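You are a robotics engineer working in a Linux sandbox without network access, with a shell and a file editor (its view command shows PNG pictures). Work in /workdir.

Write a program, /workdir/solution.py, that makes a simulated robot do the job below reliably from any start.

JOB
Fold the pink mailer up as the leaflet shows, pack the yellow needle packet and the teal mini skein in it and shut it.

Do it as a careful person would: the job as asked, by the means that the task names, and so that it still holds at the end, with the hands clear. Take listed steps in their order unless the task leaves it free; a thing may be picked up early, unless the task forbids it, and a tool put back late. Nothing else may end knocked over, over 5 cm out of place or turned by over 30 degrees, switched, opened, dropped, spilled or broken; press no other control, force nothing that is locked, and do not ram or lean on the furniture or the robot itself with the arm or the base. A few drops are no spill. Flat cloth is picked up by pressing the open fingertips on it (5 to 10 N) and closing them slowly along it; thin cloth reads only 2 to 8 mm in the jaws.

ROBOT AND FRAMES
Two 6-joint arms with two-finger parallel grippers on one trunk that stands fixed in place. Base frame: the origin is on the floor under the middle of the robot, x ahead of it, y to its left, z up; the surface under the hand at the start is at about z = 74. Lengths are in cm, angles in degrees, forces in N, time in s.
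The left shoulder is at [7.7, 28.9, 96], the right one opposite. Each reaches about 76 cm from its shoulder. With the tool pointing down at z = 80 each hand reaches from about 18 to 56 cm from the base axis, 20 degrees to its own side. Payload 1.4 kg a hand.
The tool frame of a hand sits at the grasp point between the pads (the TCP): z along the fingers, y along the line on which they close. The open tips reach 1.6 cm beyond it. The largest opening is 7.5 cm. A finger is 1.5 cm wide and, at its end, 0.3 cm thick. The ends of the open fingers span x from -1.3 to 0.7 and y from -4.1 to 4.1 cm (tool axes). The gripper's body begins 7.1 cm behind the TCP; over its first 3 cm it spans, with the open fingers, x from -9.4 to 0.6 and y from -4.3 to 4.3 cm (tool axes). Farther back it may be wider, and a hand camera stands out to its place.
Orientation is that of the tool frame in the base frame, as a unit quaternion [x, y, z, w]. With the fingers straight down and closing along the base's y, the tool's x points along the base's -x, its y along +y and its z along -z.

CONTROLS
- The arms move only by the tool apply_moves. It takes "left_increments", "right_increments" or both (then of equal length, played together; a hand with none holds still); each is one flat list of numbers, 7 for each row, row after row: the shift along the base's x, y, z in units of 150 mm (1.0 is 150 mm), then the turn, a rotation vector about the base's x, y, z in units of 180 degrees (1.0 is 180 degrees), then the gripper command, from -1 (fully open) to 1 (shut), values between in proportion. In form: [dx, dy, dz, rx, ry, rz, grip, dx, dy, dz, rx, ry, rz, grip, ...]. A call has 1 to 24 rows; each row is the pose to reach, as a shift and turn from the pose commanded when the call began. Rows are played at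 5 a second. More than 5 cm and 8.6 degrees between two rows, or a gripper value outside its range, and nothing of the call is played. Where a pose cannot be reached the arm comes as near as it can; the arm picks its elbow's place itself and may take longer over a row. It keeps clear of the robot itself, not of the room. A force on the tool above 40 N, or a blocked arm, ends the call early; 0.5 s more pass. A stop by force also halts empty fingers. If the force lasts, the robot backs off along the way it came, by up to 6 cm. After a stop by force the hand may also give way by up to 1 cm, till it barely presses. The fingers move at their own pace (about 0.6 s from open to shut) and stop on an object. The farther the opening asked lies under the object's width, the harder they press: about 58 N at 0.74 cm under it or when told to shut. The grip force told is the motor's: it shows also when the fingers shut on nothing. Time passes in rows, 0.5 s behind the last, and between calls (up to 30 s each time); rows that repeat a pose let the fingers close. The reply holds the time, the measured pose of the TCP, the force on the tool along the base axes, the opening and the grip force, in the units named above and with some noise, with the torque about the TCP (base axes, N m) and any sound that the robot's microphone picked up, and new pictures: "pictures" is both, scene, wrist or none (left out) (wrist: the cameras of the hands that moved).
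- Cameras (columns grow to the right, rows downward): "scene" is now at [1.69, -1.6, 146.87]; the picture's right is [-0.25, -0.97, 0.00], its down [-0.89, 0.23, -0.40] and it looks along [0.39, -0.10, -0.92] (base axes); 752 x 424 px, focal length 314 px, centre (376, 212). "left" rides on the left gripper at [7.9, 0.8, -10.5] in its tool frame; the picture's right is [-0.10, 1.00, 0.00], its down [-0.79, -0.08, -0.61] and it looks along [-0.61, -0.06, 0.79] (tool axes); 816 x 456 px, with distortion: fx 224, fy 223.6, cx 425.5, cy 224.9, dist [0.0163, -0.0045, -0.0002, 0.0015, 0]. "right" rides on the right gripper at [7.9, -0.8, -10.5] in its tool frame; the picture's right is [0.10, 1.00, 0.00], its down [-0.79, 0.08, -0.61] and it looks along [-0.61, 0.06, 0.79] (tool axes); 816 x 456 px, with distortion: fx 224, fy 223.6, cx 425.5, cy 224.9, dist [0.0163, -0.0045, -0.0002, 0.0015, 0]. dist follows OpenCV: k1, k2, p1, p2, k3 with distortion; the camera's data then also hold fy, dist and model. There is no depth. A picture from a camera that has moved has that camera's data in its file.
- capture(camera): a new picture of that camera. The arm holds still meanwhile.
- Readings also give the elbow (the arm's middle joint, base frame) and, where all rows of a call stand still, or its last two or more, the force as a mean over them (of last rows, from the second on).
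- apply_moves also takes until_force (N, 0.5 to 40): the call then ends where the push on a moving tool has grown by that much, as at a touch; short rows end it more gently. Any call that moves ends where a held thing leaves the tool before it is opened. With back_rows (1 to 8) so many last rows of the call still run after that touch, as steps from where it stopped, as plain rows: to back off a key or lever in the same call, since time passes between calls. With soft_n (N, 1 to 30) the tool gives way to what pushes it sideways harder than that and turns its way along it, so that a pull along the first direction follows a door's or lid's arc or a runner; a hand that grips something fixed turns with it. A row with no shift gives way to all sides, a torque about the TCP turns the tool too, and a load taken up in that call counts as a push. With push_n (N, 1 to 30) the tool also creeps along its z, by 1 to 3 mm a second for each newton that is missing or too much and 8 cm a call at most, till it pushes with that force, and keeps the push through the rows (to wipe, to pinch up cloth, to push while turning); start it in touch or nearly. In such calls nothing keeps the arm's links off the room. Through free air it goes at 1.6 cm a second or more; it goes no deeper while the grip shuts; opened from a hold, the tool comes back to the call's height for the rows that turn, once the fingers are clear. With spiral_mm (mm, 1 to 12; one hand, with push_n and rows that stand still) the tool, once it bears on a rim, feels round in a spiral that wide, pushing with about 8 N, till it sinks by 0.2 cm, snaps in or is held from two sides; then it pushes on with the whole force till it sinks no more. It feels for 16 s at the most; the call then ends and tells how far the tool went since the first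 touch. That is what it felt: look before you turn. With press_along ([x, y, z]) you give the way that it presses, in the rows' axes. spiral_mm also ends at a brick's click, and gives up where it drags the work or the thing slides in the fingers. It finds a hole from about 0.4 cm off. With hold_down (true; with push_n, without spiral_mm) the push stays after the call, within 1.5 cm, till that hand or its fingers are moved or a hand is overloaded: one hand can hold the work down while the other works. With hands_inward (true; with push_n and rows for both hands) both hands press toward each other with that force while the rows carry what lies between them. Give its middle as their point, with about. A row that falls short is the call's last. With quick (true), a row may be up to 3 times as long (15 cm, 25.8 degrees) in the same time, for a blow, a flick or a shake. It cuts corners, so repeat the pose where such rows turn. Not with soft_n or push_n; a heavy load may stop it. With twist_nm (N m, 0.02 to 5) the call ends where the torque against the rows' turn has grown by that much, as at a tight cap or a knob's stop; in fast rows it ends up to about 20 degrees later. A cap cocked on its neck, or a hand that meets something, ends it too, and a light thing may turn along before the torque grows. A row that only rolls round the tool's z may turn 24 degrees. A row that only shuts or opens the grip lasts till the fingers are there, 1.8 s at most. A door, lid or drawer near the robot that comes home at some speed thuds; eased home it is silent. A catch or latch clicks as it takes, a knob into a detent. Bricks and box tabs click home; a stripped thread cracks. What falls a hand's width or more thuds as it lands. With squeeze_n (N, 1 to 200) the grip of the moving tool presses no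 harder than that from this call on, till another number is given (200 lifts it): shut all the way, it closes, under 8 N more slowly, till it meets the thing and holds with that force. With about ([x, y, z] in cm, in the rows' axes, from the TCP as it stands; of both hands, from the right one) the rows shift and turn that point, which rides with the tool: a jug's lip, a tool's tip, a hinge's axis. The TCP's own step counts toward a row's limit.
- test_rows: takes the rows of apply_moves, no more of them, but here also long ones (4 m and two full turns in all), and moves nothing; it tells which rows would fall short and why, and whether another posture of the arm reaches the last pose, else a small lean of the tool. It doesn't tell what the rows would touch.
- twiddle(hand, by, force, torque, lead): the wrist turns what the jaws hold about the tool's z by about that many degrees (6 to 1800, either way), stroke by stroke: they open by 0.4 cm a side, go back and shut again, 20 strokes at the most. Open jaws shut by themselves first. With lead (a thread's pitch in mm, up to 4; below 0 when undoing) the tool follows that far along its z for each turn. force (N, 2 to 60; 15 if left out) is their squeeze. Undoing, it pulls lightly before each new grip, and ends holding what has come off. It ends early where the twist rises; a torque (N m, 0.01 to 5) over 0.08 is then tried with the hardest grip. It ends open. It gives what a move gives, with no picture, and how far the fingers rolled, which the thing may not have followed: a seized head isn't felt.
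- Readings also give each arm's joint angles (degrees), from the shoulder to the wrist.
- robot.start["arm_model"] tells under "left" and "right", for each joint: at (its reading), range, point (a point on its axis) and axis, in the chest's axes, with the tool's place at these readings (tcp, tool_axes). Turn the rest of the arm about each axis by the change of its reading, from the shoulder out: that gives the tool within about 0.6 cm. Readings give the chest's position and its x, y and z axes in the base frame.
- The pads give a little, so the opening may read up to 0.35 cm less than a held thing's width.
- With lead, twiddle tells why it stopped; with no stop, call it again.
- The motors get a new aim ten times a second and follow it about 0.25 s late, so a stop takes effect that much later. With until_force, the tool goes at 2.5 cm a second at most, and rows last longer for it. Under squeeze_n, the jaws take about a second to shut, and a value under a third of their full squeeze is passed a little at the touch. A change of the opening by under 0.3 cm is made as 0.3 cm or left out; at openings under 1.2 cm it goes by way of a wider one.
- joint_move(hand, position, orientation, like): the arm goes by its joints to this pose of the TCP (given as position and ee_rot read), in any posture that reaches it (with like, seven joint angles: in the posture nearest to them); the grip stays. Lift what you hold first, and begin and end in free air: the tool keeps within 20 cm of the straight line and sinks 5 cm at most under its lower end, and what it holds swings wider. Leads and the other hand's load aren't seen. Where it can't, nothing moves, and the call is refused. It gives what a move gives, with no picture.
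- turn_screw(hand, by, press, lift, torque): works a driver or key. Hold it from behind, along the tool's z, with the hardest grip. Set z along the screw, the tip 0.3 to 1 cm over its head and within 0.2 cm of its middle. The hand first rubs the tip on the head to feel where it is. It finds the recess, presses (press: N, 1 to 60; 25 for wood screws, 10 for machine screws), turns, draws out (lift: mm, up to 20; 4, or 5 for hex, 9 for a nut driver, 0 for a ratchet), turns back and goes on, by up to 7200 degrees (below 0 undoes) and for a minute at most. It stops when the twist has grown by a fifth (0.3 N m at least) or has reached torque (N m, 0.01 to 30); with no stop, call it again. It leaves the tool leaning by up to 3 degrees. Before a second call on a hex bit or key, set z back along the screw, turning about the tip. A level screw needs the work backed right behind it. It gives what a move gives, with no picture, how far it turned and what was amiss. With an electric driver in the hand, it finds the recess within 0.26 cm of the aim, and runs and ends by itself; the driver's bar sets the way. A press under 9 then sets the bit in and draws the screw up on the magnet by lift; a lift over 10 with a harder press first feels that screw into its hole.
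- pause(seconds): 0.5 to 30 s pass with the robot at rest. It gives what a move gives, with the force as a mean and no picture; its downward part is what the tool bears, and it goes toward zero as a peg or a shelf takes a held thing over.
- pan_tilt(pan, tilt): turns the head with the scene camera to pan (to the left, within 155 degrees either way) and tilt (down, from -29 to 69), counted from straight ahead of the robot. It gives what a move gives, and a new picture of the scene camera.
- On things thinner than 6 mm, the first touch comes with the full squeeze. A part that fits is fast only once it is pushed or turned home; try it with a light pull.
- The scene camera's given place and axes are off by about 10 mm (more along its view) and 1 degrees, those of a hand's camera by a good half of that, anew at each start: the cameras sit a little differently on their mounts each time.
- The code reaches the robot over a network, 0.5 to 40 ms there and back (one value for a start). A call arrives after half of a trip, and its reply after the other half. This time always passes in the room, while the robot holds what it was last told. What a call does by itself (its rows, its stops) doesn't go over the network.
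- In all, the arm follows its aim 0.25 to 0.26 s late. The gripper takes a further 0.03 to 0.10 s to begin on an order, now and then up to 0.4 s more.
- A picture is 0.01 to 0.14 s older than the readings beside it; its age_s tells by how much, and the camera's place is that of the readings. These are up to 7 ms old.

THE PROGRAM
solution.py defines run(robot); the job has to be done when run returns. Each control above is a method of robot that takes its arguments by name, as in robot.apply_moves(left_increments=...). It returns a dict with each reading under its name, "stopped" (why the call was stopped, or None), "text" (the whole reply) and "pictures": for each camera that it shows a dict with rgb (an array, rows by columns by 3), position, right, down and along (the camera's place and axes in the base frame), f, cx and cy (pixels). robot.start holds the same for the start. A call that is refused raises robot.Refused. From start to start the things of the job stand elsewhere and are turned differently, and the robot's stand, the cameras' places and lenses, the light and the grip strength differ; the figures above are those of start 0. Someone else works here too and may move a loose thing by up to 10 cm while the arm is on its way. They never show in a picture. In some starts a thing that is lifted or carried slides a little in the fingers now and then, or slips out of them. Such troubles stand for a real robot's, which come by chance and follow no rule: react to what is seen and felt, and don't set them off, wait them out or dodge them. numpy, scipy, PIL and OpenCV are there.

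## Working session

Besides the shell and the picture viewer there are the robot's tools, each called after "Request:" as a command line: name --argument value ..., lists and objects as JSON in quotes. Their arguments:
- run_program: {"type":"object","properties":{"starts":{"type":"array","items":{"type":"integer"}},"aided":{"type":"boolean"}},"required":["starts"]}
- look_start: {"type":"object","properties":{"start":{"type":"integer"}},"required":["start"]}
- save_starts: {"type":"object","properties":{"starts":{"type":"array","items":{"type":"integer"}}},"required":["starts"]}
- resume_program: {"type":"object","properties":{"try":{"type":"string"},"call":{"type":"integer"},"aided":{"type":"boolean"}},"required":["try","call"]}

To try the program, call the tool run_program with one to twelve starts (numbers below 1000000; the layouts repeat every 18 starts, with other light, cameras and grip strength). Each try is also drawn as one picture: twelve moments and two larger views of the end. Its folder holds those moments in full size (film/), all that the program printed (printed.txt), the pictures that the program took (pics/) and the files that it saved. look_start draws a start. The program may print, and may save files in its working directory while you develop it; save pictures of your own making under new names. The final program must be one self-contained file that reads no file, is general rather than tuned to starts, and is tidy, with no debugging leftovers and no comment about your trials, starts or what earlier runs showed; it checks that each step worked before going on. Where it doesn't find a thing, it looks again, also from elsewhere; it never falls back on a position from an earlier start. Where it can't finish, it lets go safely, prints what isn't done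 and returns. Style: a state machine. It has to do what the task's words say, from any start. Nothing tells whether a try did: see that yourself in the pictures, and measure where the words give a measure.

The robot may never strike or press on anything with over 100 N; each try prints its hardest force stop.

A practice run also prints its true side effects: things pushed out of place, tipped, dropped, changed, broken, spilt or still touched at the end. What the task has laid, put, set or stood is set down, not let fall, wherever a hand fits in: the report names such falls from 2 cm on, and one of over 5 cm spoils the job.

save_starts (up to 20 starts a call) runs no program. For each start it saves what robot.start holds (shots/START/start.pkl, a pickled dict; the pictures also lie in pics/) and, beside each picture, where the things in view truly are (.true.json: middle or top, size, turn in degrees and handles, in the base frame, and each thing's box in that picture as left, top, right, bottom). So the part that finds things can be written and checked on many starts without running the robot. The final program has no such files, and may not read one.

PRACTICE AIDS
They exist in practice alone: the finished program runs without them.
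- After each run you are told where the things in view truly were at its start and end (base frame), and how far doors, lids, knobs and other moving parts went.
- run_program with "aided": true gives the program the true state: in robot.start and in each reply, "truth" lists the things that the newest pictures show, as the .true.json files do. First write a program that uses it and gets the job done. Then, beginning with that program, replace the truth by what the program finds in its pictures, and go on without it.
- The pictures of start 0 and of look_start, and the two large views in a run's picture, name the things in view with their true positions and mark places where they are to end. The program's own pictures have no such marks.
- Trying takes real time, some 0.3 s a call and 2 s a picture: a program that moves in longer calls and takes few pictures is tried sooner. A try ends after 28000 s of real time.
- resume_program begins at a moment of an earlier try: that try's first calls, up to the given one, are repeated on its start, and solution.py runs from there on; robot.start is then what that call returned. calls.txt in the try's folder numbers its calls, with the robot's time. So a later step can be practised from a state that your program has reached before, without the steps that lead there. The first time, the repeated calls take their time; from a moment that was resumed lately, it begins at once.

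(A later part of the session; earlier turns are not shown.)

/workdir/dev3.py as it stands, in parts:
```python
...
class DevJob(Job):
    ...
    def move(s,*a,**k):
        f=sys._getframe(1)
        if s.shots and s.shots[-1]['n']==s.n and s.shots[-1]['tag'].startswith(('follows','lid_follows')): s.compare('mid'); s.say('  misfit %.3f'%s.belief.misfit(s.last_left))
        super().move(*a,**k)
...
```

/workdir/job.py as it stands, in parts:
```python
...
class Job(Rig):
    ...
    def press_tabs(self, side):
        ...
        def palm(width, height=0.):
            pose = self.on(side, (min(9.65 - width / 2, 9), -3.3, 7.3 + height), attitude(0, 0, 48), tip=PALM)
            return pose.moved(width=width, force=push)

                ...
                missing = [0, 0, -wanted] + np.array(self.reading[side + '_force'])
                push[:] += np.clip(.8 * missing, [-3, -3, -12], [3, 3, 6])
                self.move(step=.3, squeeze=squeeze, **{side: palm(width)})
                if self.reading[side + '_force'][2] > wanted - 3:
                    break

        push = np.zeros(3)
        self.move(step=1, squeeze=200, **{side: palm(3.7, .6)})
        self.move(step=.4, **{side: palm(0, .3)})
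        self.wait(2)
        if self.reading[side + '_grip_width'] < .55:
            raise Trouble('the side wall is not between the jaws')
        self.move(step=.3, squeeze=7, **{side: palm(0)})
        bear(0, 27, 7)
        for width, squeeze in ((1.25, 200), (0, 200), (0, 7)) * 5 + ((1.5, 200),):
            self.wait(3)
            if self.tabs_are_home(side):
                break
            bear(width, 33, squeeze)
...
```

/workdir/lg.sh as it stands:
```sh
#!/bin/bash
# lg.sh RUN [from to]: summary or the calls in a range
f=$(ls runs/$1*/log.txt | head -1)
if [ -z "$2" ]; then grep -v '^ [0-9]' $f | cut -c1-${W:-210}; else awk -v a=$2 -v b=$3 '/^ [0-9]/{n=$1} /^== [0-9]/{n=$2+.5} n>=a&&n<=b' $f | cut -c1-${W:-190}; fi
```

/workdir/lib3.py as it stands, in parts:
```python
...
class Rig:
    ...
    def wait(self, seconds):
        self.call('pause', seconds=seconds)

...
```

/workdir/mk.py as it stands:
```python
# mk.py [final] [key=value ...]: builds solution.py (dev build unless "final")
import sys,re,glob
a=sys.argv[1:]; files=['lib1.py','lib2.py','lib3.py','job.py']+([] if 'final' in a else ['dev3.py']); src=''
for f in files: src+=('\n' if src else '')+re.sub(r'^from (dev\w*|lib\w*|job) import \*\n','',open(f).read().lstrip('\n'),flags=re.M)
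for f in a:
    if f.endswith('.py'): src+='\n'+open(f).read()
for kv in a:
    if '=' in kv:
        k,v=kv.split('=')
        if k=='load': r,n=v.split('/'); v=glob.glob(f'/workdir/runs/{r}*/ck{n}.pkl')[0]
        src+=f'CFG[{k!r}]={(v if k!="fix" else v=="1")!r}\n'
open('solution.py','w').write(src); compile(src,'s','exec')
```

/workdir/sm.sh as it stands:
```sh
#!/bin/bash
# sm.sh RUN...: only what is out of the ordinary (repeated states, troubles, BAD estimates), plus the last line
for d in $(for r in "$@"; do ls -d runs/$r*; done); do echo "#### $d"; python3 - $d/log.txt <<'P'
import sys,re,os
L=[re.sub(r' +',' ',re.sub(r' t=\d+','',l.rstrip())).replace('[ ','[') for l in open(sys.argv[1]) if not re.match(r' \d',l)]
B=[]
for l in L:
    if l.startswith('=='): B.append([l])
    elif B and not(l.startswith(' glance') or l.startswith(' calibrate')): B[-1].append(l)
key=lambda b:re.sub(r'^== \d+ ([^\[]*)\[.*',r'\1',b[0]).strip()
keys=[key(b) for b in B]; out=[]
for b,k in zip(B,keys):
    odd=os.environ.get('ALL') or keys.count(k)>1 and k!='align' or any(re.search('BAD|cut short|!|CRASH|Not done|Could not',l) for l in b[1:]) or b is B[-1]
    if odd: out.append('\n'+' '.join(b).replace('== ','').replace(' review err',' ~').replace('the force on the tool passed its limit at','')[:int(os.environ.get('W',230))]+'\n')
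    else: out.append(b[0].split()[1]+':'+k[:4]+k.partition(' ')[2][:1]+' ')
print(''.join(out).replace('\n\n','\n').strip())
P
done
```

Request:
run_program --starts '[101,102,103,104,105,106,107,108]' --aided true

```text
start 101: the program ran to its end; ended at 1052 s after 510 calls; force stops 0; side effects: none; picture: runs/146_start101/film.png
truly, at the start (base frame, cm): pink mailer middle [45.9, 5.2, 74.1], turned -154.0 degrees; yellow needle packet middle [40.9, -27.5, 74.8], turned -150.0 degrees; pink mailer inside top [46.1, 4.8, 74.3], turned -154.0 degrees; teal mini skein middle [41.2, 26.1, 75.7], turned -36.0 degrees; pink mailer front wall middle [42.0, 13.3, 74.1], turned to 0.0 degrees (shut 90.0, open 0.0); pink mailer right front ear middle [31.6, 8.2, 74.1], turned to -0.0 degrees (shut 90.0, open 0.0); pink mailer right inner wall middle [28.4, -3.2, 74.1], turned to 0.0 degrees (shut 90.0, open 0.0); pink mailer right wall top middle [31.5, -1.7, 74.1], turned to 0.0 degrees (shut 90.0, open 0.0); pink mailer right outer wall middle [34.6, -0.2, 74.1], turned to -0.0 degrees (shut 90.0, open 0.0); pink mailer right back ear middle [39.3, -7.9, 74.1], turned to 0.0 degrees (shut 90.0, open 0.0); pink mailer left front ear middle [52.5, 18.2, 74.1], turned to -0.0 degrees (shut 90.0, open 0.0); pink mailer right lid wing middle [44.2, -15.6, 74.1], turned to 0.0 degrees (shut 90.0, open 0.0); pink mailer left outer wall middle [57.2, 10.6, 74.1], turned to -0.0 degrees (shut 90.0, open 0.0); pink mailer back wall middle [49.8, -3.0, 74.1], turned to -0.0 degrees (shut 90.0, open 0.0); pink mailer left wall top middle [60.3, 12.1, 74.1], turned to 0.0 degrees (shut 90.0, open 0.0); pink mailer left inner wall middle [63.4,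 13.6, 74.1], turned to 0.0 degrees (shut 90.0, open 0.0)
truly, at the end (base frame, cm): pink mailer right wall top middle [37.9, -7.8, 80.5], turned to 89.7 degrees (shut 90.0, open 0.0); pink mailer left wall top middle [37.6, 10.2, 80.5], turned to 90.4 degrees (shut 90.0, open 0.0); pink mailer right outer wall middle [37.9, -8.2, 77.3], turned to 89.6 degrees (shut 90.0, open 0.0); pink mailer left outer wall middle [37.6, 10.6, 77.3], turned to 89.6 degrees (shut 90.0, open 0.0); pink mailer right inner wall middle [37.9, -7.4, 77.4], turned to 89.7 degrees (shut 90.0, open 0.0); pink mailer right lid wing middle [38.0, -6.8, 77.9], turned to 93.8 degrees (shut 90.0, open 0.0); pink mailer left inner wall middle [37.6, 9.8, 77.3], turned to 88.9 degrees (shut 90.0, open 0.0); pink mailer left lid wing middle [37.7, 9.3, 77.9], turned to 93.6 degrees (shut 90.0, open 0.0); pink mailer lid middle [37.8, 1.2, 80.2], turned to 91.4 degrees (shut 90.0, open 0.0); pink mailer front wall middle [31.8, 1.1, 77.3], turned to 89.3 degrees (shut 90.0, open 0.0); pink mailer tuck flap middle [32.1, 1.1, 77.2], turned to 88.1 degrees (shut 90.0, open 0.0); pink mailer back wall middle [43.6, 1.3, 77.3], turned to 90.9 degrees (shut 90.0, open 0.0)
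truly, parts that move: pink mailer front wall turns from 90 (shut) to 0 (open) degrees: 0 at the start, -0.1 to 140.7 on the way, 89.3 at the end; pink mailer right front ear turns from 90 (shut) to 0 (open) degrees: -0 at the start, -12 to 142.7 on the way, 89.5 at the end; pink mailer right inner wall turns from 90 (shut) to 0 (open) degrees: 0 at the start, 0 to 112.2 on the way, 89.7 at the end; pink mailer right wall top turns from 90 (shut) to 0 (open) degrees: 0 at the start, -1.2 to 91.2 on the way, 89.7 at the end; pink mailer right outer wall turns from 90 (shut) to 0 (open) degrees: -0 at the start, -0.2 to 90.1 on the way, 89.6 at the end; pink mailer right back ear turns from 90 (shut) to 0 (open) degrees: 0 at the start, -10.2 to 140.5 on the way, 89.5 at the end; pink mailer left front ear turns from 90 (shut) to 0 (open) degrees: -0 at the start, -12 to 141.2 on the way, 89.5 at the end; pink mailer right lid wing turns from 90 (shut) to 0 (open) degrees: 0 at the start, 0 to 157.1 on the way, 93.8 at the end
Done: the mailer is folded, packed and shut.

start 102: the program ran to its end; ended at 1121 s after 566 calls; force stops 0; side effects: none; picture: runs/146_start102/film.png
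truly, at the start (base frame, cm): pink mailer middle [43.4, 0.4, 74.1], turned -160.0 degrees; yellow needle packet middle [46.4, -37.1, 74.8], turned 10.0 degrees; pink mailer inside top [43.6, 0.1, 74.3], turned -160.0 degrees; teal mini skein middle [50.6, 23.7, 75.7], turned 23.0 degrees; pink mailer right lid wing middle [39.7, -20.1, 74.1], turned to 0.0 degrees (shut 90.0, open 0.0); pink mailer tuck flap middle [52.4, -24.4, 74.1], turned to -0.0 degrees (shut 90.0, open 0.0)
truly, at the end (base frame, cm): pink mailer right wall top middle [37.2, -9.6, 80.5], turned to 89.6 degrees (shut 90.0, open 0.0); pink mailer left wall top middle [37.5, 8.4, 80.4], turned to 90.5 degrees (shut 90.0, open 0.0); pink mailer right outer wall middle [37.2, -9.9, 77.3], turned to 89.6 degrees (shut 90.0, open 0.0); pink mailer right inner wall middle [37.2, -9.2, 77.4], turned to 89.7 degrees (shut 90.0, open 0.0); pink mailer right lid wing middle [37.3, -8.6, 77.9], turned to 93.1 degrees (shut 90.0, open 0.0); pink mailer left outer wall middle [37.5, 8.8, 77.3], turned to 89.6 degrees (shut 90.0, open 0.0); pink mailer left inner wall middle [37.5, 8.1, 77.3], turned to 88.8 degrees (shut 90.0, open 0.0); pink mailer left lid wing middle [37.5, 7.5, 77.9], turned to 93.4 degrees (shut 90.0, open 0.0); pink mailer lid middle [37.4, -0.6, 80.2], turned to 91.3 degrees (shut 90.0, open 0.0); pink mailer front wall middle [31.4, -0.5, 77.3], turned to 89.3 degrees (shut 90.0, open 0.0); pink mailer tuck flap middle [31.7, -0.5, 77.2], turned to 88.3 degrees (shut 90.0, open 0.0); pink mailer back wall middle [43.2, -0.7, 77.3], turned to 91.0 degrees (shut 90.0, open 0.0)
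truly, parts that move: pink mailer right lid wing turns from 90 (shut) to 0 (open) degrees: 0 at the start, 0 to 161.8 on the way, 93.1 at the end; pink mailer tuck flap turns from 90 (shut) to 0 (open) degrees: -0 at the start, -4.9 to 118.3 on the way, 88.3 at the end; pink mailer right back ear turns from 90 (shut) to 0 (open) degrees: 0 at the start, -7.7 to 137.8 on the way, 89.5 at the end; pink mailer lid turns from 90 (shut) to 0 (open) degrees: -0 at the start, -26.4 to 91.3 on the way, 91.3 at the end; pink mailer front wall turns from 90 (shut) to 0 (open) degrees: 0 at the start, 0 to 140.4 on the way, 89.3 at the end; pink mailer right front ear turns from 90 (shut) to 0 (open) degrees: -0 at the start, -11.8 to 142.2 on the way, 89.5 at the end; pink mailer right inner wall turns from 90 (shut) to 0 (open) degrees: 0 at the start, 0 to 113.6 on the way, 89.7 at the end; pink mailer left front ear turns from 90 (shut) to 0 (open) degrees: -0 at the start, -11.8 to 141.5 on the way, 89.5 at the end
pack packet was cut short: stopped in row 21 (right hand): the held thing left the tool; the commanded pose is now th
Done: the mailer is folded, packed and shut.

start 103: the program ran to its end; ended at 1041 s after 502 calls; force stops 0; side effects: none; picture: runs/146_start103/film.png
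truly, at the start (base frame, cm): pink mailer middle [46.7, 12.5, 74.1], turned -131.0 degrees; yellow needle packet middle [47.0, -12.0, 74.8], turned -40.0 degrees; pink mailer inside top [47.0, 12.2, 74.3], turned -131.0 degrees; teal mini skein middle [52.3, 33.0, 75.7], turned -1.0 degrees; pink mailer left front ear middle [47.5, 27.1, 74.1], turned to -0.0 degrees (shut 90.0, open 0.0); pink mailer front wall middle [39.9, 18.4, 74.1], turned to 0.0 degrees (shut 90.0, open 0.0)
truly, at the end (base frame, cm): pink mailer right wall top middle [37.8, -9.1, 80.5], turned to 89.0 degrees (shut 90.0, open 0.0); pink mailer left wall top middle [38.3, 9.0, 80.4], turned to 90.6 degrees (shut 90.0, open 0.0); pink mailer right outer wall middle [37.8, -9.4, 77.3], turned to 89.6 degrees (shut 90.0, open 0.0); pink mailer right inner wall middle [37.9, -8.7, 77.4], turned to 90.3 degrees (shut 90.0, open 0.0); pink mailer right lid wing middle [38.0, -8.1, 77.9], turned to 92.6 degrees (shut 90.0, open 0.0); pink mailer left outer wall middle [38.3, 9.3, 77.3], turned to 89.6 degrees (shut 90.0, open 0.0); pink mailer left inner wall middle [38.3, 8.6, 77.3], turned to 88.7 degrees (shut 90.0, open 0.0); pink mailer left lid wing middle [38.4, 8.0, 77.9], turned to 94.1 degrees (shut 90.0, open 0.0); pink mailer lid middle [38.1, 0.0, 80.2], turned to 91.5 degrees (shut 90.0, open 0.0); pink mailer front wall middle [32.1, 0.1, 77.3], turned to 89.4 degrees (shut 90.0, open 0.0); pink mailer tuck flap middle [32.5, 0.1, 77.2], turned to 88.1 degrees (shut 90.0, open 0.0)
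truly, parts that move: pink mailer left front ear turns from 90 (shut) to 0 (open) degrees: -0 at the start, -4.5 to 143.1 on the way, 89.5 at the end; pink mailer front wall turns from 90 (shut) to 0 (open) degrees: 0 at the start, 0 to 136.9 on the way, 89.4 at the end; pink mailer right front ear turns from 90 (shut) to 0 (open) degrees: -0 at the start, -4.5 to 140.9 on the way, 89.5 at the end; pink mailer left outer wall turns from 90 (shut) to 0 (open) degrees: -0 at the start, -0.6 to 90.4 on the way, 89.6 at the end; pink mailer left wall top turns from 90 (shut) to 0 (open) degrees: 0 at the start, -2.5 to 99.1 on the way, 90.6 at the end; pink mailer left inner wall turns from 90 (shut) to 0 (open) degrees: 0 at the start, -0.1 to 105.7 on the way, 88.7 at the end; pink mailer left back ear turns from 90 (shut) to 0 (open) degrees: 0 at the start, -1.1 to 138.1 on the way, 89.5 at the end; pink mailer back wall turns from 90 (shut) to 0 (open) degrees: -0 at the start, -0.1 to 141.3 on the way, 90.8 at the end
Done: the mailer is folded, packed and shut.

start 104: the program ran to its end; ended at 1069 s after 525 calls; force stops 0; side effects: none; picture: runs/146_start104/film.png
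truly, at the start (base frame, cm): pink mailer middle [32.1, 10.7, 74.1], turned 178.0 degrees; yellow needle packet middle [44.0, -29.4, 74.8], turned -24.0 degrees; pink mailer inside top [32.1, 10.3, 74.3], turned 178.0 degrees; teal mini skein middle [36.5, 28.6, 75.7], turned -5.0 degrees; pink mailer front wall middle [32.4, 19.8, 74.1], turned to 0.0 degrees (shut 90.0, open 0.0); pink mailer right front ear middle [20.8, 20.0, 74.1], turned to -0.0 degrees (shut 90.0, open 0.0); pink mailer left front ear middle [44.0, 19.3, 74.1], turned to -0.0 degrees (shut 90.0, open 0.0); pink mailer right outer wall middle [19.6, 11.1, 74.1], turned to -0.0 degrees (shut 90.0, open 0.0); pink mailer left outer wall middle [44.6, 10.4, 74.1], turned to -0.0 degrees (shut 90.0, open 0.0); pink mailer right wall top middle [16.2, 11.2, 74.1], turned to -0.0 degrees (shut 90.0, open 0.0); pink mailer left wall top middle [48.1, 10.2, 74.1], turned to 0.0 degrees (shut 90.0, open 0.0); pink mailer back wall middle [31.9, 1.7, 74.1], turned to -0.0 degrees (shut 90.0, open 0.0); pink mailer right inner wall middle [12.7, 11.3, 74.1], turned to -0.0 degrees (shut 90.0, open 0.0); pink mailer left inner wall middle [51.5, 10.1, 74.1], turned to 0.0 degrees (shut 90.0, open 0.0); pink mailer right back ear middle [20.3, 2.2, 74.1], turned to 0.0 degrees (shut 90.0, open 0.0); pink mailer left back ear middle [43.5, 1.5, 74.1], turned to 0.0 degrees (shut 90.0, open 0.0)
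truly, at the end (base frame, cm): pink mailer right wall top middle [38.1, -9.0, 80.5], turned to 89.2 degrees (shut 90.0, open 0.0); pink mailer left wall top middle [38.0, 9.1, 80.4], turned to 90.6 degrees (shut 90.0, open 0.0); pink mailer right outer wall middle [38.1, -9.3, 77.3], turned to 89.6 degrees (shut 90.0, open 0.0); pink mailer left outer wall middle [38.0, 9.4, 77.3], turned to 89.6 degrees (shut 90.0, open 0.0); pink mailer right inner wall middle [38.1, -8.6, 77.4], turned to 90.1 degrees (shut 90.0, open 0.0); pink mailer right lid wing middle [38.2, -8.0, 77.9], turned to 93.6 degrees (shut 90.0, open 0.0); pink mailer left inner wall middle [38.0, 8.7, 77.3], turned to 88.7 degrees (shut 90.0, open 0.0); pink mailer left lid wing middle [38.1, 8.1, 77.9], turned to 93.5 degrees (shut 90.0, open 0.0); pink mailer lid middle [38.1, 0.0, 80.2], turned to 91.5 degrees (shut 90.0, open 0.0); pink mailer front wall middle [32.1, 0.0, 77.3], turned to 89.4 degrees (shut 90.0, open 0.0); pink mailer tuck flap middle [32.4, 0.0, 77.2], turned to 88.1 degrees (shut 90.0, open 0.0); pink mailer back wall middle [43.9, 0.0, 77.3], turned to 90.8 degrees (shut 90.0, open 0.0); mailer leaflet middle [72.9, 4.6, 87.3], turned -80.0 degrees
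truly, parts that move: pink mailer front wall turns from 90 (shut) to 0 (open) degrees: 0 at the start, 0 to 140.8 on the way, 89.4 at the end; pink mailer right front ear turns from 90 (shut) to 0 (open) degrees: -0 at the start, -12.3 to 140.4 on the way, 89.5 at the end; pink mailer left front ear turns from 90 (shut) to 0 (open) degrees: -0 at the start, -12.3 to 141.1 on the way, 89.5 at the end; pink mailer right outer wall turns from 90 (shut) to 0 (open) degrees: -0 at the start, -0.2 to 90.1 on the way, 89.6 at the end; pink mailer left outer wall turns from 90 (shut) to 0 (open) degrees: -0 at the start, -0.3 to 90.3 on the way, 89.6 at the end; pink mailer right wall top turns from 90 (shut) to 0 (open) degrees: -0 at the start, -1.2 to 90.5 on the way, 89.2 at the end; pink mailer left wall top turns from 90 (shut) to 0 (open) degrees: 0 at the start, -1.2 to 98.5 on the way, 90.6 at the end; pink mailer back wall turns from 90 (shut) to 0 (open) degrees: -0 at the start, -0.1 to 141.1 on the way, 90.8 at the end
Done: the mailer is folded, packed and shut.

start 105: the program ran to its end; ended at 1176 s after 558 calls; force stops 1, the hardest at 40 N; side effects: none; picture: runs/146_start105/film.png
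truly, at the start (base frame, cm): pink mailer middle [46.5, -0.2, 74.1], turned -119.0 degrees; yellow needle packet middle [37.9, -28.8, 74.8], turned -152.0 degrees; pink mailer inside top [46.8, -0.4, 74.3], turned -119.0 degrees; teal mini skein middle [57.7, 27.2, 75.7], turned -41.0 degrees; pink mailer right front ear middle [33.0, -6.0, 74.1], turned to -0.0 degrees (shut 90.0, open 0.0); pink mailer right wall top middle [38.7, -14.2, 74.1], turned to 0.0 degrees (shut 90.0, open 0.0); pink mailer right inner wall middle [37.0, -17.2, 74.1], turned to 0.0 degrees (shut 90.0, open 0.0); pink mailer right outer wall middle [40.4, -11.1, 74.1], turned to -0.0 degrees (shut 90.0, open 0.0); pink mailer front wall middle [38.6, 4.2, 74.1], turned to 0.0 degrees (shut 90.0, open 0.0); pink mailer right back ear middle [48.6, -14.7, 74.1], turned to 0.0 degrees (shut 90.0, open 0.0); pink mailer back wall middle [54.4, -4.7, 74.1], turned to -0.0 degrees (shut 90.0, open 0.0); pink mailer left front ear middle [44.4, 14.3, 74.1], turned to -0.0 degrees (shut 90.0, open 0.0); pink mailer left outer wall middle [52.6, 10.7, 74.1], turned to -0.0 degrees (shut 90.0, open 0.0); pink mailer right lid wing middle [57.1, -18.2, 74.1], turned to 0.0 degrees (shut 90.0, open 0.0); pink mailer left wall top middle [54.3, 13.7, 74.1], turned to 0.0 degrees (shut 90.0, open 0.0)
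truly, at the end (base frame, cm): pink mailer right wall top middle [36.5, -8.4, 80.5], turned to 89.5 degrees (shut 90.0, open 0.0); pink mailer left wall top middle [36.6, 9.7, 80.4], turned to 90.6 degrees (shut 90.0, open 0.0); pink mailer right outer wall middle [36.5, -8.7, 77.3], turned to 89.6 degrees (shut 90.0, open 0.0); pink mailer right inner wall middle [36.5, -8.0, 77.4], turned to 89.8 degrees (shut 90.0, open 0.0); pink mailer left outer wall middle [36.6, 10.0, 77.3], turned to 89.6 degrees (shut 90.0, open 0.0); pink mailer right lid wing middle [36.6, -7.4, 77.9], turned to 94.4 degrees (shut 90.0, open 0.0); pink mailer left inner wall middle [36.6, 9.3, 77.3], turned to 88.7 degrees (shut 90.0, open 0.0); pink mailer left lid wing middle [36.7, 8.7, 77.9], turned to 94.2 degrees (shut 90.0, open 0.0); pink mailer lid middle [36.6, 0.7, 80.2], turned to 91.5 degrees (shut 90.0, open 0.0); pink mailer front wall middle [30.6, 0.7, 77.3], turned to 89.4 degrees (shut 90.0, open 0.0); pink mailer tuck flap middle [31.0, 0.7, 77.2], turned to 88.1 degrees (shut 90.0, open 0.0); pink mailer back wall middle [42.4, 0.6, 77.3], turned to 90.8 degrees (shut 90.0, open 0.0)
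truly, parts that move: pink mailer right front ear turns from 90 (shut) to 0 (open) degrees: -0 at the start, -9.6 to 144.4 on the way, 89.5 at the end; pink mailer right wall top turns from 90 (shut) to 0 (open) degrees: 0 at the start, -1.2 to 91.7 on the way, 89.5 at the end; pink mailer right inner wall turns from 90 (shut) to 0 (open) degrees: 0 at the start, 0 to 111.8 on the way, 89.8 at the end; pink mailer right outer wall turns from 90 (shut) to 0 (open) degrees: -0 at the start, -0.2 to 90.5 on the way, 89.6 at the end; pink mailer front wall turns from 90 (shut) to 0 (open) degrees: 0 at the start, 0 to 139.5 on the way, 89.4 at the end; pink mailer right back ear turns from 90 (shut) to 0 (open) degrees: 0 at the start, -12.7 to 139.3 on the way, 89.5 at the end; pink mailer back wall turns from 90 (shut) to 0 (open) degrees: -0 at the start, -0.1 to 142 on the way, 90.8 at the end; pink mailer left front ear turns from 90 (shut) to 0 (open) degrees: -0 at the start, -9.6 to 145 on the way, 89.5 at the end
roll_side left was cut short: stopped in row 4 (right hand): the force on the tool passed its limit at 40 N (the reading
Done: the mailer is folded, packed and shut.

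start 106: the program ran to its end; ended at 1012 s after 475 calls; force stops 0; side effects: none; picture: runs/146_start106/film.png
truly, at the start (base frame, cm): pink mailer middle [44.3, -10.8, 74.1], turned -82.0 degrees; yellow needle packet middle [45.7, -45.0, 74.8], turned -60.0 degrees; pink mailer inside top [44.7, -10.8, 74.3], turned -82.0 degrees; teal mini skein middle [58.7, 28.5, 75.7], turned -9.0 degrees; pink mailer right inner wall middle [46.9, -30.0, 74.1], turned to 0.0 degrees (shut 90.0, open 0.0); pink mailer left inner wall middle [41.7, 8.4, 74.1], turned to 0.0 degrees (shut 90.0, open 0.0); pink mailer right front ear middle [37.0, -23.5, 74.1], turned to -0.0 degrees (shut 90.0, open 0.0); pink mailer right wall top middle [46.4, -26.6, 74.1], turned to 0.0 degrees (shut 90.0, open 0.0); pink mailer left wall top middle [42.1, 5.0, 74.1], turned to 0.0 degrees (shut 90.0, open 0.0)
truly, at the end (base frame, cm): pink mailer right wall top middle [36.5, -8.3, 80.5], turned to 89.7 degrees (shut 90.0, open 0.0); pink mailer left wall top middle [37.1, 9.7, 80.4], turned to 90.6 degrees (shut 90.0, open 0.0); pink mailer left outer wall middle [37.1, 10.1, 77.3], turned to 89.6 degrees (shut 90.0, open 0.0); pink mailer right outer wall middle [36.4, -8.6, 77.3], turned to 89.6 degrees (shut 90.0, open 0.0); pink mailer left inner wall middle [37.0, 9.4, 77.3], turned to 88.7 degrees (shut 90.0, open 0.0); pink mailer right inner wall middle [36.5, -7.9, 77.4], turned to 89.7 degrees (shut 90.0, open 0.0); pink mailer left lid wing middle [37.1, 8.8, 77.9], turned to 94.0 degrees (shut 90.0, open 0.0); pink mailer right lid wing middle [36.6, -7.3, 77.9], turned to 94.6 degrees (shut 90.0, open 0.0); pink mailer lid middle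 [36.8, 0.7, 80.2], turned to 91.5 degrees (shut 90.0, open 0.0); pink mailer front wall middle [30.8, 0.9, 77.3], turned to 89.4 degrees (shut 90.0, open 0.0); pink mailer tuck flap middle [31.1, 0.9, 77.2], turned to 88.1 degrees (shut 90.0, open 0.0); pink mailer back wall middle [42.6, 0.5, 77.3], turned to 90.8 degrees (shut 90.0, open 0.0)
truly, parts that move: pink mailer right inner wall turns from 90 (shut) to 0 (open) degrees: 0 at the start, 0 to 112.8 on the way, 89.7 at the end; pink mailer left inner wall turns from 90 (shut) to 0 (open) degrees: 0 at the start, 0 to 110.4 on the way, 88.7 at the end; pink mailer right front ear turns from 90 (shut) to 0 (open) degrees: -0 at the start, -16.2 to 147.6 on the way, 89.5 at the end; pink mailer right wall top turns from 90 (shut) to 0 (open) degrees: 0 at the start, 0 to 91.2 on the way, 89.7 at the end; pink mailer left wall top turns from 90 (shut) to 0 (open) degrees: 0 at the start, -1.2 to 98.3 on the way, 90.6 at the end; pink mailer right outer wall turns from 90 (shut) to 0 (open) degrees: -0 at the start, -0.2 to 90.5 on the way, 89.6 at the end; pink mailer front wall turns from 90 (shut) to 0 (open) degrees: 0 at the start, 0 to 142.2 on the way, 89.4 at the end; pink mailer right back ear turns from 90 (shut) to 0 (open) degrees: 0 at the start, -6.8 to 140.1 on the way, 89.5 at the end
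Done: the mailer is folded, packed and shut.

start 107: the program ran to its end; ended at 998 s after 477 calls; force stops 0; side effects: none; picture: runs/146_start107/film.png
truly, at the start (base frame, cm): pink mailer middle [39.5, 3.2, 74.1], turned -134.0 degrees; yellow needle packet middle [32.9, -31.3, 74.8], turned -143.0 degrees; pink mailer inside top [39.8, 2.9, 74.3], turned -134.0 degrees; teal mini skein middle [43.0, 35.7, 75.7], turned -33.0 degrees; pink mailer right inner wall middle [26.1, -10.8, 74.1], turned to 0.0 degrees (shut 90.0, open 0.0); pink mailer right wall top middle [28.4, -8.4, 74.1], turned to 0.0 degrees (shut 90.0, open 0.0); pink mailer front wall middle [33.0, 9.4, 74.1], turned to 0.0 degrees (shut 90.0, open 0.0); pink mailer right outer wall middle [30.8, -5.9, 74.1], turned to -0.0 degrees (shut 90.0, open 0.0); pink mailer right back ear middle [37.9, -11.4, 74.1], turned to 0.0 degrees (shut 90.0, open 0.0); pink mailer left front ear middle [41.1, 17.7, 74.1], turned to -0.0 degrees (shut 90.0, open 0.0); pink mailer right front ear middle [25.0, 1.0, 74.1], turned to -0.0 degrees (shut 90.0, open 0.0); pink mailer right lid wing middle [45.2, -16.9, 74.1], turned to 0.0 degrees (shut 90.0, open 0.0); pink mailer left outer wall middle [48.1, 12.2, 74.1], turned to -0.0 degrees (shut 90.0, open 0.0); pink mailer back wall middle [46.0, -3.1, 74.1], turned to -0.0 degrees (shut 90.0, open 0.0); pink mailer left wall top middle [50.6, 14.7, 74.1], turned to 0.0 degrees (shut 90.0, open 0.0); pink mailer lid middle [52.5, -9.2, 74.1], turned to -0.0 degrees (shut 90.0, open 0.0)
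truly, at the end (base frame, cm): pink mailer right wall top middle [37.7, -8.5, 80.5], turned to 89.8 degrees (shut 90.0, open 0.0); pink mailer left wall top middle [38.0, 9.6, 80.5], turned to 90.3 degrees (shut 90.0, open 0.0); pink mailer right outer wall middle [37.7, -8.8, 77.3], turned to 89.6 degrees (shut 90.0, open 0.0); pink mailer left outer wall middle [38.0, 9.9, 77.3], turned to 89.6 degrees (shut 90.0, open 0.0); pink mailer right inner wall middle [37.7, -8.1, 77.4], turned to 89.5 degrees (shut 90.0, open 0.0); pink mailer right lid wing middle [37.8, -7.4, 77.9], turned to 94.5 degrees (shut 90.0, open 0.0); pink mailer left inner wall middle [38.0, 9.2, 77.3], turned to 89.1 degrees (shut 90.0, open 0.0); pink mailer left lid wing middle [38.1, 8.6, 77.9], turned to 94.5 degrees (shut 90.0, open 0.0); pink mailer lid middle [37.9, 0.6, 80.2], turned to 91.4 degrees (shut 90.0, open 0.0); pink mailer front wall middle [31.9, 0.7, 77.3], turned to 89.4 degrees (shut 90.0, open 0.0); pink mailer tuck flap middle [32.2, 0.7, 77.2], turned to 88.2 degrees (shut 90.0, open 0.0)
truly, parts that move: pink mailer right inner wall turns from 90 (shut) to 0 (open) degrees: 0 at the start, 0 to 111.8 on the way, 89.5 at the end; pink mailer right wall top turns from 90 (shut) to 0 (open) degrees: 0 at the start, -1 to 91.3 on the way, 89.8 at the end; pink mailer front wall turns from 90 (shut) to 0 (open) degrees: 0 at the start, 0 to 138 on the way, 89.4 at the end; pink mailer right outer wall turns from 90 (shut) to 0 (open) degrees: -0 at the start, -0.2 to 90.9 on the way, 89.6 at the end; pink mailer right back ear turns from 90 (shut) to 0 (open) degrees: 0 at the start, -9.6 to 139.7 on the way, 89.5 at the end; pink mailer left front ear turns from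 90 (shut) to 0 (open) degrees: -0 at the start, -6.5 to 142.5 on the way, 89.5 at the end; pink mailer right front ear turns from 90 (shut) to 0 (open) degrees: -0 at the start, -6.5 to 142.4 on the way, 89.5 at the end; pink mailer right lid wing turns from 90 (shut) to 0 (open) degrees: 0 at the start, 0 to 158.3 on the way, 94.5 at the end
Done: the mailer is folded, packed and shut.

start 108: the program ran to its end; ended at 1016 s after 480 calls; force stops 0; side effects: none; picture: runs/146_start108/film.png
truly, at the start (base frame, cm): pink mailer middle [27.7, -2.9, 74.1], turned -114.0 degrees; yellow needle packet middle [43.3, -32.3, 74.8], turned 119.0 degrees; pink mailer inside top [28.0, -3.0, 74.3], turned -114.0 degrees; teal mini skein middle [28.7, 20.0, 75.7], turned -19.0 degrees; pink mailer left front ear middle [24.3, 11.4, 74.1], turned to -0.0 degrees (shut 90.0, open 0.0); pink mailer left outer wall middle [32.8, 8.5, 74.1], turned to -0.0 degrees (shut 90.0, open 0.0); pink mailer front wall middle [19.4, 0.9, 74.1], turned to 0.0 degrees (shut 90.0, open 0.0); pink mailer left wall top middle [34.3, 11.7, 74.1], turned to -0.0 degrees (shut 90.0, open 0.0); pink mailer left inner wall middle [35.7, 14.8, 74.1], turned to -0.0 degrees (shut 90.0, open 0.0); pink mailer left back ear middle [40.6, 4.0, 74.1], turned to 0.0 degrees (shut 90.0, open 0.0); pink mailer back wall middle [35.9, -6.6, 74.1], turned to -0.0 degrees (shut 90.0, open 0.0); pink mailer right front ear middle [14.7, -9.8, 74.1], turned to -0.0 degrees (shut 90.0, open 0.0); pink mailer right outer wall middle [22.5, -14.3, 74.1], turned to -0.0 degrees (shut 90.0, open 0.0); pink mailer left lid wing middle [48.4, -0.7, 74.1], turned to 0.0 degrees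 (shut 90.0, open 0.0); pink mailer right back ear middle [31.0, -17.1, 74.1], turned to 0.0 degrees (shut 90.0, open 0.0); pink mailer lid middle [44.0, -10.3, 74.1], turned to -0.0 degrees (shut 90.0, open 0.0)
truly, at the end (base frame, cm): pink mailer middle [36.8, 0.5, 74.1], turned -90.0 degrees; pink mailer right wall top middle [36.8, -8.5, 80.5], turned to 89.2 degrees (shut 90.0, open 0.0); pink mailer left wall top middle [36.8, 9.6, 80.4], turned to 90.5 degrees (shut 90.0, open 0.0); pink mailer right outer wall middle [36.8, -8.8, 77.3], turned to 89.6 degrees (shut 90.0, open 0.0); pink mailer left outer wall middle [36.8, 9.9, 77.3], turned to 89.6 degrees (shut 90.0, open 0.0); pink mailer right inner wall middle [36.8, -8.1, 77.4], turned to 90.1 degrees (shut 90.0, open 0.0); pink mailer right lid wing middle [36.9, -7.5, 77.9], turned to 94.1 degrees (shut 90.0, open 0.0); pink mailer left lid wing middle [36.9, 8.7, 77.9], turned to 91.9 degrees (shut 90.0, open 0.0); pink mailer left inner wall middle [36.8, 9.2, 77.3], turned to 88.9 degrees (shut 90.0, open 0.0); pink mailer lid middle [36.9, 0.5, 80.2], turned to 91.5 degrees (shut 90.0, open 0.0); pink mailer front wall middle [30.9, 0.6, 77.3], turned to 89.4 degrees (shut 90.0, open 0.0); pink mailer tuck flap middle [31.2, 0.6, 77.2], turned to 88.1 degrees (shut 90.0, open 0.0); pink mailer back wall middle [42.7, 0.5, 77.3], turned to 90.8 degrees (shut 90.0, open 0.0); mailer leaflet middle [72.1, -6.1, 87.3], turned -92.0 degrees
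truly, parts that move: pink mailer left front ear turns from 90 (shut) to 0 (open) degrees: -0 at the start, -17.9 to 140.3 on the way, 89.5 at the end; pink mailer left outer wall turns from 90 (shut) to 0 (open) degrees: -0 at the start, -0.3 to 90.2 on the way, 89.6 at the end; pink mailer front wall turns from 90 (shut) to 0 (open) degrees: 0 at the start, 0 to 142.7 on the way, 89.4 at the end; pink mailer left wall top turns from 90 (shut) to 0 (open) degrees: -0 at the start, -1.1 to 98.6 on the way, 90.5 at the end; pink mailer left inner wall turns from 90 (shut) to 0 (open) degrees: -0 at the start, -0.1 to 108.7 on the way, 88.9 at the end; pink mailer left back ear turns from 90 (shut) to 0 (open) degrees: 0 at the start, -1.2 to 137.8 on the way, 89.5 at the end; pink mailer back wall turns from 90 (shut) to 0 (open) degrees: -0 at the start, -0.1 to 141.6 on the way, 90.8 at the end; pink mailer right front ear turns from 90 (shut) to 0 (open) degrees: -0 at the start, -17.9 to 143.1 on the way, 89.5 at the end
Done: the mailer is folded, packed and shut.
```

```bash
cd /workdir; mkdir -p old/v146 && cp lib?.py job.py dev3.py old/v146/; W=200 ./sm.sh 146_start102 146_start105 | grep -v "^.*shut.*mid err" | cut -c1-230; grep -h -B1 "force on the tool" runs/146_start105/log.txt | sed -E 's/ +/ /g' | cut -c1-170 | head -2; grep -h "lift_back:19" runs/146*/log.txt | grep -o "RW=[0-9]*" | tr '\n' ' '; W=150 ./lg.sh 146_start102 490 560 | grep -E "^==|pack:|review|lay_again:" | sed -E 's/ +/ /g; s/ e\[[^]]*\]//' | head -14
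```

```text
#### runs/146_start102
0:expl 5:cali 49:parks 65:alig 78:alig 91:alig 104:lift 134:set_ 151:rais 187:foldr 213:foldl 237:squa 249:liftr 268:rollr 307:liftl 324:rolll 361:bend 
385 bend_wing right [36. 0.3 -90. ] front=90 back=91 lid=-8 flap=63 RW=16  BAD ~[0.5 -0.3 -0.1] RW=98/93
407:bendl 430:packs 
449 pack packet [36.3 -0.1 -92. ] front=90 back=89 lid=-3 flap=62 RW=93 LW=94 pack packet was cut short: stopped in row 21 (right hand): the held thing left the tool; the commanded pose is now the mea
468 park packet [36.3 -0.1 -92. ] front=90 back=89 lid=-3 flap=62 RW=93 LW=94  ~[0.5 -0.2 0.9] packet[0.7 -0.2 -2. ] p0/0
483 park packet [36.1 7.3 -92. ] front=90 back=89 lid=-3 flap=63 RW=93 LW=94  ~[0.5 -0.2 0.8] packet[0.8 0.2 -1. ] p0/0
499:shif3 
514 pack packet [36.1 0.2 -91. ] front=90 back=89 lid=-3 flap=60 RW=93 LW=94  ~[0.5 -0.3 0.1]
end 566 [37.3 -0.6 -91. ] base=0 front=89 back=91 lid=91 flap=88 RFE=90 RBE=90 RO=90 RT=90 RI=90 RW=93 LFE=90 LBE=90 LO=90 LT=90 LI=89 LW=93 cpu=30
#### runs/146_start105
0:expl 5:cali 49:parks 65:parkp 81:alig 94:alig 107:lift 136:set_ 
153 raise_front [43.3 0.9 -88. ] front=1 back=83 flap=-1 RFE=1 RT=1 RW=18 LBE=-1  ~[0.7 -0.8 -0.6]
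188 raise_front [44.2 1.2 -88. ] front=12 back=78 flap=-1 RFE=1 RW=18 LBE=-1  ~[0.6 -0.7 -1.6]
223:foldr 249:foldl 274:squa 286:liftr 302:rollr 340:liftl 
357 roll_side left [44.6 1.5 -87. ] front=88 back=87 RW=17 LFE=86 LBE=81 LI=15 roll_side left was cut short: stopped in row 4 (right hand):  40 N (the readings are from  BAD ~[0.9 -0.8 -0.9] LBE=81/90
387 roll_side left [43.4 0.5 -90. ] front=90 back=89 RW=17 LFE=90 LBE=90 LO=90 LT=80 LI=99  BAD glance err[0.8 -0.7 -0.9] LT=47/80 LI=16/99  BAD glance err[0.8 -1. -0.8] LBE=81/90 LT=47/80 LI=16/99  ~
423:bend 447:bendr 469:bendl 494:packs 513:packp 
end 558 [36.6 0.7 -90. ] base=0 front=89 back=91 lid=92 flap=88 RFE=90 RBE=90 RO=90 RT=90 RI=90 RW=94 LFE=90 LBE=90 LO=90 LT=91 LI=89 LW=94 cpu=29
 375 press_tabs:15 L[-7.9 -4. 7.6] e[-0.1 -0.7 -0.3] f[1 -1 2] w3.7 LI=54 tab[571 80]
 376 press_tabs:16 L[-8.6 -3.6 7.5] e[0.4 -0.3 -0.1] f[-1 0 1] w0.9 [43.5 0.5 -90. ] LO=90 LT=75 LI=105 stopped in row 4 (right hand): the force on the tool passed its li
RW=24 RW=25 RW=24 RW=24 RW=24 RW=25 RW=24 RW=25  review err[ 0.5 -0.2 0.8] packet[ 0.8 0.2 -1. ] p0/0
== 499 shift 36.5 [ 36.1 7.3 -92. ] front=90 back=89 lid=-3 flap=63 RW=93 LW=94 t=1012
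 review err[ 0.5 -0.3 0.8] flap=63/60 packet[ 0.8 0.2 -1. ] p0/0
== 514 pack packet [ 36.1 0.2 -91. ] front=90 back=89 lid=-3 flap=60 RW=93 LW=94 t=1033
 523 pack:14 R[2.4 -0.5 8.2] f[0 -1 0] w2.3 [36.1 0.2 -91. ] t2 
 524 pack:14 R[2.5 0.3 7. ] f[2 -2 0] w2.3 [36.2 0.2 -90. ] t1 
 525 pack:16 R[2.7 0.2 1.1] f[1 -3 7] w2.3 
 review err[ 0.5 -0.3 0.1] 
== 533 shut [ 36.4 0.2 -90. ] front=90 back=89 lid=-3 flap=59 RW=93 LW=94 t=1061
```

```bash
cd /workdir && python3 - <<'P'
s=open('job.py').read()
s=s.replace('''        self.move(step=.4, **{side: palm(0, .3)})
        self.wait(2)
''','''        for squeeze in (6, 200):
            self.move(step=.4, squeeze=squeeze, **{side: palm(0, .3)})
            self.wait(2)
''')
open('job.py','w').write(s)
P
python3 mk.py fix=0 load=140_start97/280 until=bend_flap; W=200 ./lg.sh 146_start105 153 188 | grep -E "pinch_up:(18|19|22)|raise_front|bear_down|feel" | sed -E 's/ +/ /g; s/ e\[[^]]*\]//g' | cut -c1-130
```

```text
== 153 raise_front [ 43.3 0.9 -88. ] front=1 back=83 flap=-1 RFE=1 RT=1 RW=18 LBE=-1 t=282
 154 raise_front:19 R[9.9 -7.8 10.1] f[0 -2 0] w7.5 
 159 bear_down:4 R[6.6 -6. -0.1] f[1 1 26] w7.5 
 160 bear_down:4 R[6.7 -6. -0.2] f[2 -1 25] w7.5 
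 161 pinch_up:18 R[6.8 -6. -0.2] f[0 -2 24] w6.6 
 162 pinch_up:19 R[6.7 -5.5 -0. ] f[1 -3 29] w6.4 front=25 
 163 pinch_up:19 R[6.6 -5.5 0. ] f[1 -1 29] w6.1 front=27 
 165 pinch_up:22 R[6.1 -6.5 0.9] f[1 -2 2] w7.5 [44.1 1.2 -88. ] front=6 back=78 
 167 raise_front:21 R[6.2 -13.6 4.2] f[0 0 1] w2.2 
 170 bear_down:4 L[2.8 1.7 0.3] f[-4 1 21] w0.0 
 171 bear_down:4 L[2.8 1.7 0.3] f[-3 -1 20] w0.0 
 172 bear_down:4 L[2.8 1.7 0.4] f[-2 1 18] w0.0 
 173 feel_table:2 R[6.5 -13.3 0.3] f[0 -1 3] w2.2 
 174 raise_front:24 R[6.5 -13.2 0.3] f[0 -5 5] w2.2 
 175 raise_front:25 L[2.8 1.6 0.4] f[-2 2 16] w0.0 R[5.6 -11.1 1.1] f[1 -1 1] w2.2 
 176 raise_front:26 L[2.8 1.5 0.3] f[-2 1 16] w0.0 R[6.5 -2.1 4.6] f[0 -1 0] w1.3 front=12 
 177 raise_front:26 L[2.8 1.5 0.3] f[-1 1 16] w0.0 R[6.6 -1.7 3.7] f[0 0 2] w1.3 
 178 raise_front:27 
 179 raise_front:28 L[2.8 1.7 0.3] f[-3 -1 17] w0.0 R[5.6 -8.9 4.8] f[1 0 1] w2.1 
 180 raise_front:29 R[5.6 -9.6 8.1] f[0 1 -1] w2.1 
```

Request:
resume_program --try "140_start97" --call 280 --aided true

```text
start 97: the program ran to its end; ended at 796 s after 96 calls; force stops 0; side effects: none; picture: runs/147_start97/film.png
truly, at the start (base frame, cm): pink mailer middle [40.5, -11.2, 74.1], turned -17.0 degrees; yellow needle packet middle [40.0, -31.7, 74.8], turned 141.0 degrees; pink mailer inside top [40.6, -10.8, 74.3], turned -17.0 degrees; teal mini skein middle [43.9, 28.1, 75.7], turned 6.0 degrees; pink mailer left lid wing middle [35.5, 9.1, 74.1], turned to 0.0 degrees (shut 90.0, open 0.0); pink mailer front wall middle [37.9, -19.8, 74.1], turned to 0.0 degrees (shut 90.0, open 0.0); pink mailer left front ear middle [26.8, -16.4, 74.1], turned to -0.0 degrees (shut 90.0, open 0.0); pink mailer left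 back ear middle [31.9, 0.7, 74.1], turned to 0.0 degrees (shut 90.0, open 0.0); pink mailer lid middle [45.6, 6.0, 74.1], turned to -0.0 degrees (shut 90.0, open 0.0); pink mailer left outer wall middle [28.5, -7.6, 74.1], turned to -0.0 degrees (shut 90.0, open 0.0); pink mailer right front ear middle [49.1, -23.1, 74.1], turned to -0.0 degrees (shut 90.0, open 0.0); pink mailer tuck flap middle [48.0, 14.2, 74.1], turned to -0.0 degrees (shut 90.0, open 0.0); pink mailer left wall top middle [25.1, -6.6, 74.1], turned to 0.0 degrees (shut 90.0, open 0.0); pink mailer back wall middle [43.1, -2.5, 74.1], turned to -0.0 degrees (shut 90.0, open 0.0); pink mailer left inner wall middle [21.9, -5.7, 74.1], turned to 0.0 degrees (shut 90.0, open 0.0); pink mailer right outer wall middle [52.5, -14.8, 74.1], turned to -0.0 degrees (shut 90.0, open 0.0)
truly, at the end (base frame, cm): pink mailer middle [44.1, 0.1, 74.1], turned -89.0 degrees; yellow needle packet middle [37.6, -38.1, 74.8], turned -180.0 degrees; pink mailer inside top [44.5, 0.1, 74.3], turned -89.0 degrees; teal mini skein middle [37.3, 37.5, 75.7], turned 6.0 degrees; pink mailer left lid wing middle [49.9, 10.8, 86.3], turned to 0.0 degrees (shut 90.0, open 0.0); pink mailer left wall top middle [43.9, 9.1, 80.4], turned to 91.0 degrees (shut 90.0, open 0.0); pink mailer right lid wing middle [49.8, -10.2, 86.3], turned to 15.4 degrees (shut 90.0, open 0.0); pink mailer right wall top middle [44.3, -8.9, 80.5], turned to 89.5 degrees (shut 90.0, open 0.0); pink mailer left outer wall middle [43.9, 9.5, 77.3], turned to 89.6 degrees (shut 90.0, open 0.0); pink mailer right outer wall middle [44.3, -9.2, 77.3], turned to 89.6 degrees (shut 90.0, open 0.0); pink mailer left inner wall middle [43.9, 8.8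, 77.3], turned to 88.4 degrees (shut 90.0, open 0.0); pink mailer right inner wall middle [44.3, -8.5, 77.4], turned to 89.9 degrees (shut 90.0, open 0.0); pink mailer lid middle [50.2, 0.3, 86.2], turned to -0.5 degrees (shut 90.0, open 0.0); pink mailer front wall middle [38.2, 0.0, 77.3], turned to 90.0 degrees (shut 90.0, open 0.0); pink mailer tuck flap middle [50.4, 0.3, 94.7], turned to -0.8 degrees (shut 90.0, open 0.0); pink mailer back wall middle [50.0, 0.3, 77.3], turned to 89.5 degrees (shut 90.0, open 0.0)
truly, parts that move: pink mailer left lid wing turns from 90 (shut) to 0 (open) degrees: 0 at the start, 0 to 0.1 on the way, 0 at the end; pink mailer front wall turns from 90 (shut) to 0 (open) degrees: 0 at the start, 0 to 142.3 on the way, 90 at the end; pink mailer left front ear turns from 90 (shut) to 0 (open) degrees: -0 at the start, -16.7 to 143.4 on the way, 89.5 at the end; pink mailer left back ear turns from 90 (shut) to 0 (open) degrees: 0 at the start, -1.2 to 141.2 on the way, 89.5 at the end; pink mailer lid turns from 90 (shut) to 0 (open) degrees: -0 at the start, -1.1 to 2.1 on the way, -0.5 at the end; pink mailer left outer wall turns from 90 (shut) to 0 (open) degrees: -0 at the start, -0.2 to 90.3 on the way, 89.6 at the end; pink mailer right front ear turns from 90 (shut) to 0 (open) degrees: -0 at the start, -16.7 to 144.1 on the way, 89.5 at the end; pink mailer tuck flap turns from 90 (shut) to 0 (open) degrees: -0 at the start, -2.6 to 0.3 on the way, -0.8 at the end
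```

```bash
cd /workdir && grep -E "press_tabs|bear:" runs/147_start97/log.txt | sed -E 's/ +/ /g; s/ e\[[^]]*\]//g; s/heard: //' | cut -c1-120 | head -34 | awk '{print}' | grep -v "^ [0-9]* press_tabs:[0-9]* tab"
```

```text
 295 press_tabs:15 R[7.9 -3.9 7.5] f[0 -3 2] w3.7 RT=84 RI=69 tab[581 93]
 296 press_tabs:17 R[8.7 -3.6 7.5] f[-2 0 0] w2.3 RT=87 RI=79 tab[704 39]
 297 press_tabs:18 RI=80 tab[707 39]
 298 press_tabs:17 R[9. -3.6 7.6] f[-1 -1 -1] w0.8 [44. 0.3 -88. ] RO=90 RT=70 RI=110 tab[867 35]
 300 press_tabs:21 R[9.1 -3.5 7.4] f[3 -9 15] w0.8 tab[868 35]
 301 bear:4 R[9.1 -3.8 7.2] f[-1 2 21] w0.8 tab[868 34]
 302 bear:4 R[9.1 -3.7 7.1] f[2 -4 26] w0.8 tab[868 34]
 304 bear:4 R[9.2 -3.9 6.8] f[-2 -2 21] w1.2 front=86 RT=88 RI=92 click, click | tab[863 14]
 305 bear:4 R[9.2 -4.2 6.4] f[-1 2 25] w1.2 back=86 RT=91 RI=89 tab[862 10]
 306 bear:4 R[9.2 -4.3 6.3] f[-3 4 25] w1.2 tab[862 10]
 308 bear:4 R[9.2 -4.3 6.3] f[-1 3 26] w1.2 tab[862 10]
 310 press_tabs:32 R[8.3 -3.3 8.4] f[0 0 -1] w2.6 tab[856 10]
 311 press_tabs:33 R[8.2 -3. 14.3] f[0 0 -2] w2.6 tab[856 11]
 353 press_tabs:15 L[-8. -4.1 7.7] f[0 -1 2] w3.7 LI=55 tab[580 75]
 354 press_tabs:17 L[-8.6 -3.7 7.6] f[4 -3 2] w2.6 LT=96 LI=65 tab[663 40]
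 356 press_tabs:17 L[-9. -3.5 7.7] f[1 -1 0] w0.8 [44.2 -0.1 -89. ] LT=70 LI=110 tab[869 34]
 358 press_tabs:21 L[-9. -3.4 7.3] f[0 -7 11] w0.9 LT=81 LI=100 click, click | tab[868 22]
 359 bear:4 L[-9. -3.6 7.1] f[0 0 18] w0.9 LT=82 LI=98 tab[868 20]
 360 bear:4 L[-9. -3.7 6.9] f[0 -1 20] w0.9 LT=90 LI=91 tab[869 11]
 361 bear:4 L[-9.1 -4. 6.7] f[3 2 23] w0.9 LT=91 LI=90 tab[869 9]
 363 bear:4 L[-9.1 -4. 6.7] f[3 1 24] w1.2 LI=88 tab[856 10]
 364 bear:4 L[-9. -4.1 6.6] f[3 3 24] w1.3 tab[856 10]
 365 bear:4 L[-9. -4.1 6.5] f[2 2 26] w1.3 tab[855 10]
 367 press_tabs:32 L[-8.2 -3.2 8.4] f[-1 -1 -1] w2.6 tab[855 10]
 368 press_tabs:33 L[-7.9 -2.9 14.7] f[-1 1 -1] w2.6 [44.2 -0.1 -89. ] t1 tab[856 10]
```

```bash
cd /workdir && python3 - <<'P'
s=open('job.py').read()
s=s.replace('''        for squeeze in (6, 200):
            self.move(step=.4, squeeze=squeeze, **{side: palm(0, .3)})
            self.wait(2)
''','''        self.move(step=.19, **{side: palm(0, .3)})
        self.wait(2)
''')
open('job.py','w').write(s)
P
diff job.py old/v146/job.py; python3 mk.py fix=0 load=146_start105/302 until=bend_flap
```

```text
803c803
<         self.move(step=.19, **{side: palm(0, .3)})
---
>         self.move(step=.4, **{side: palm(0, .3)})
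```

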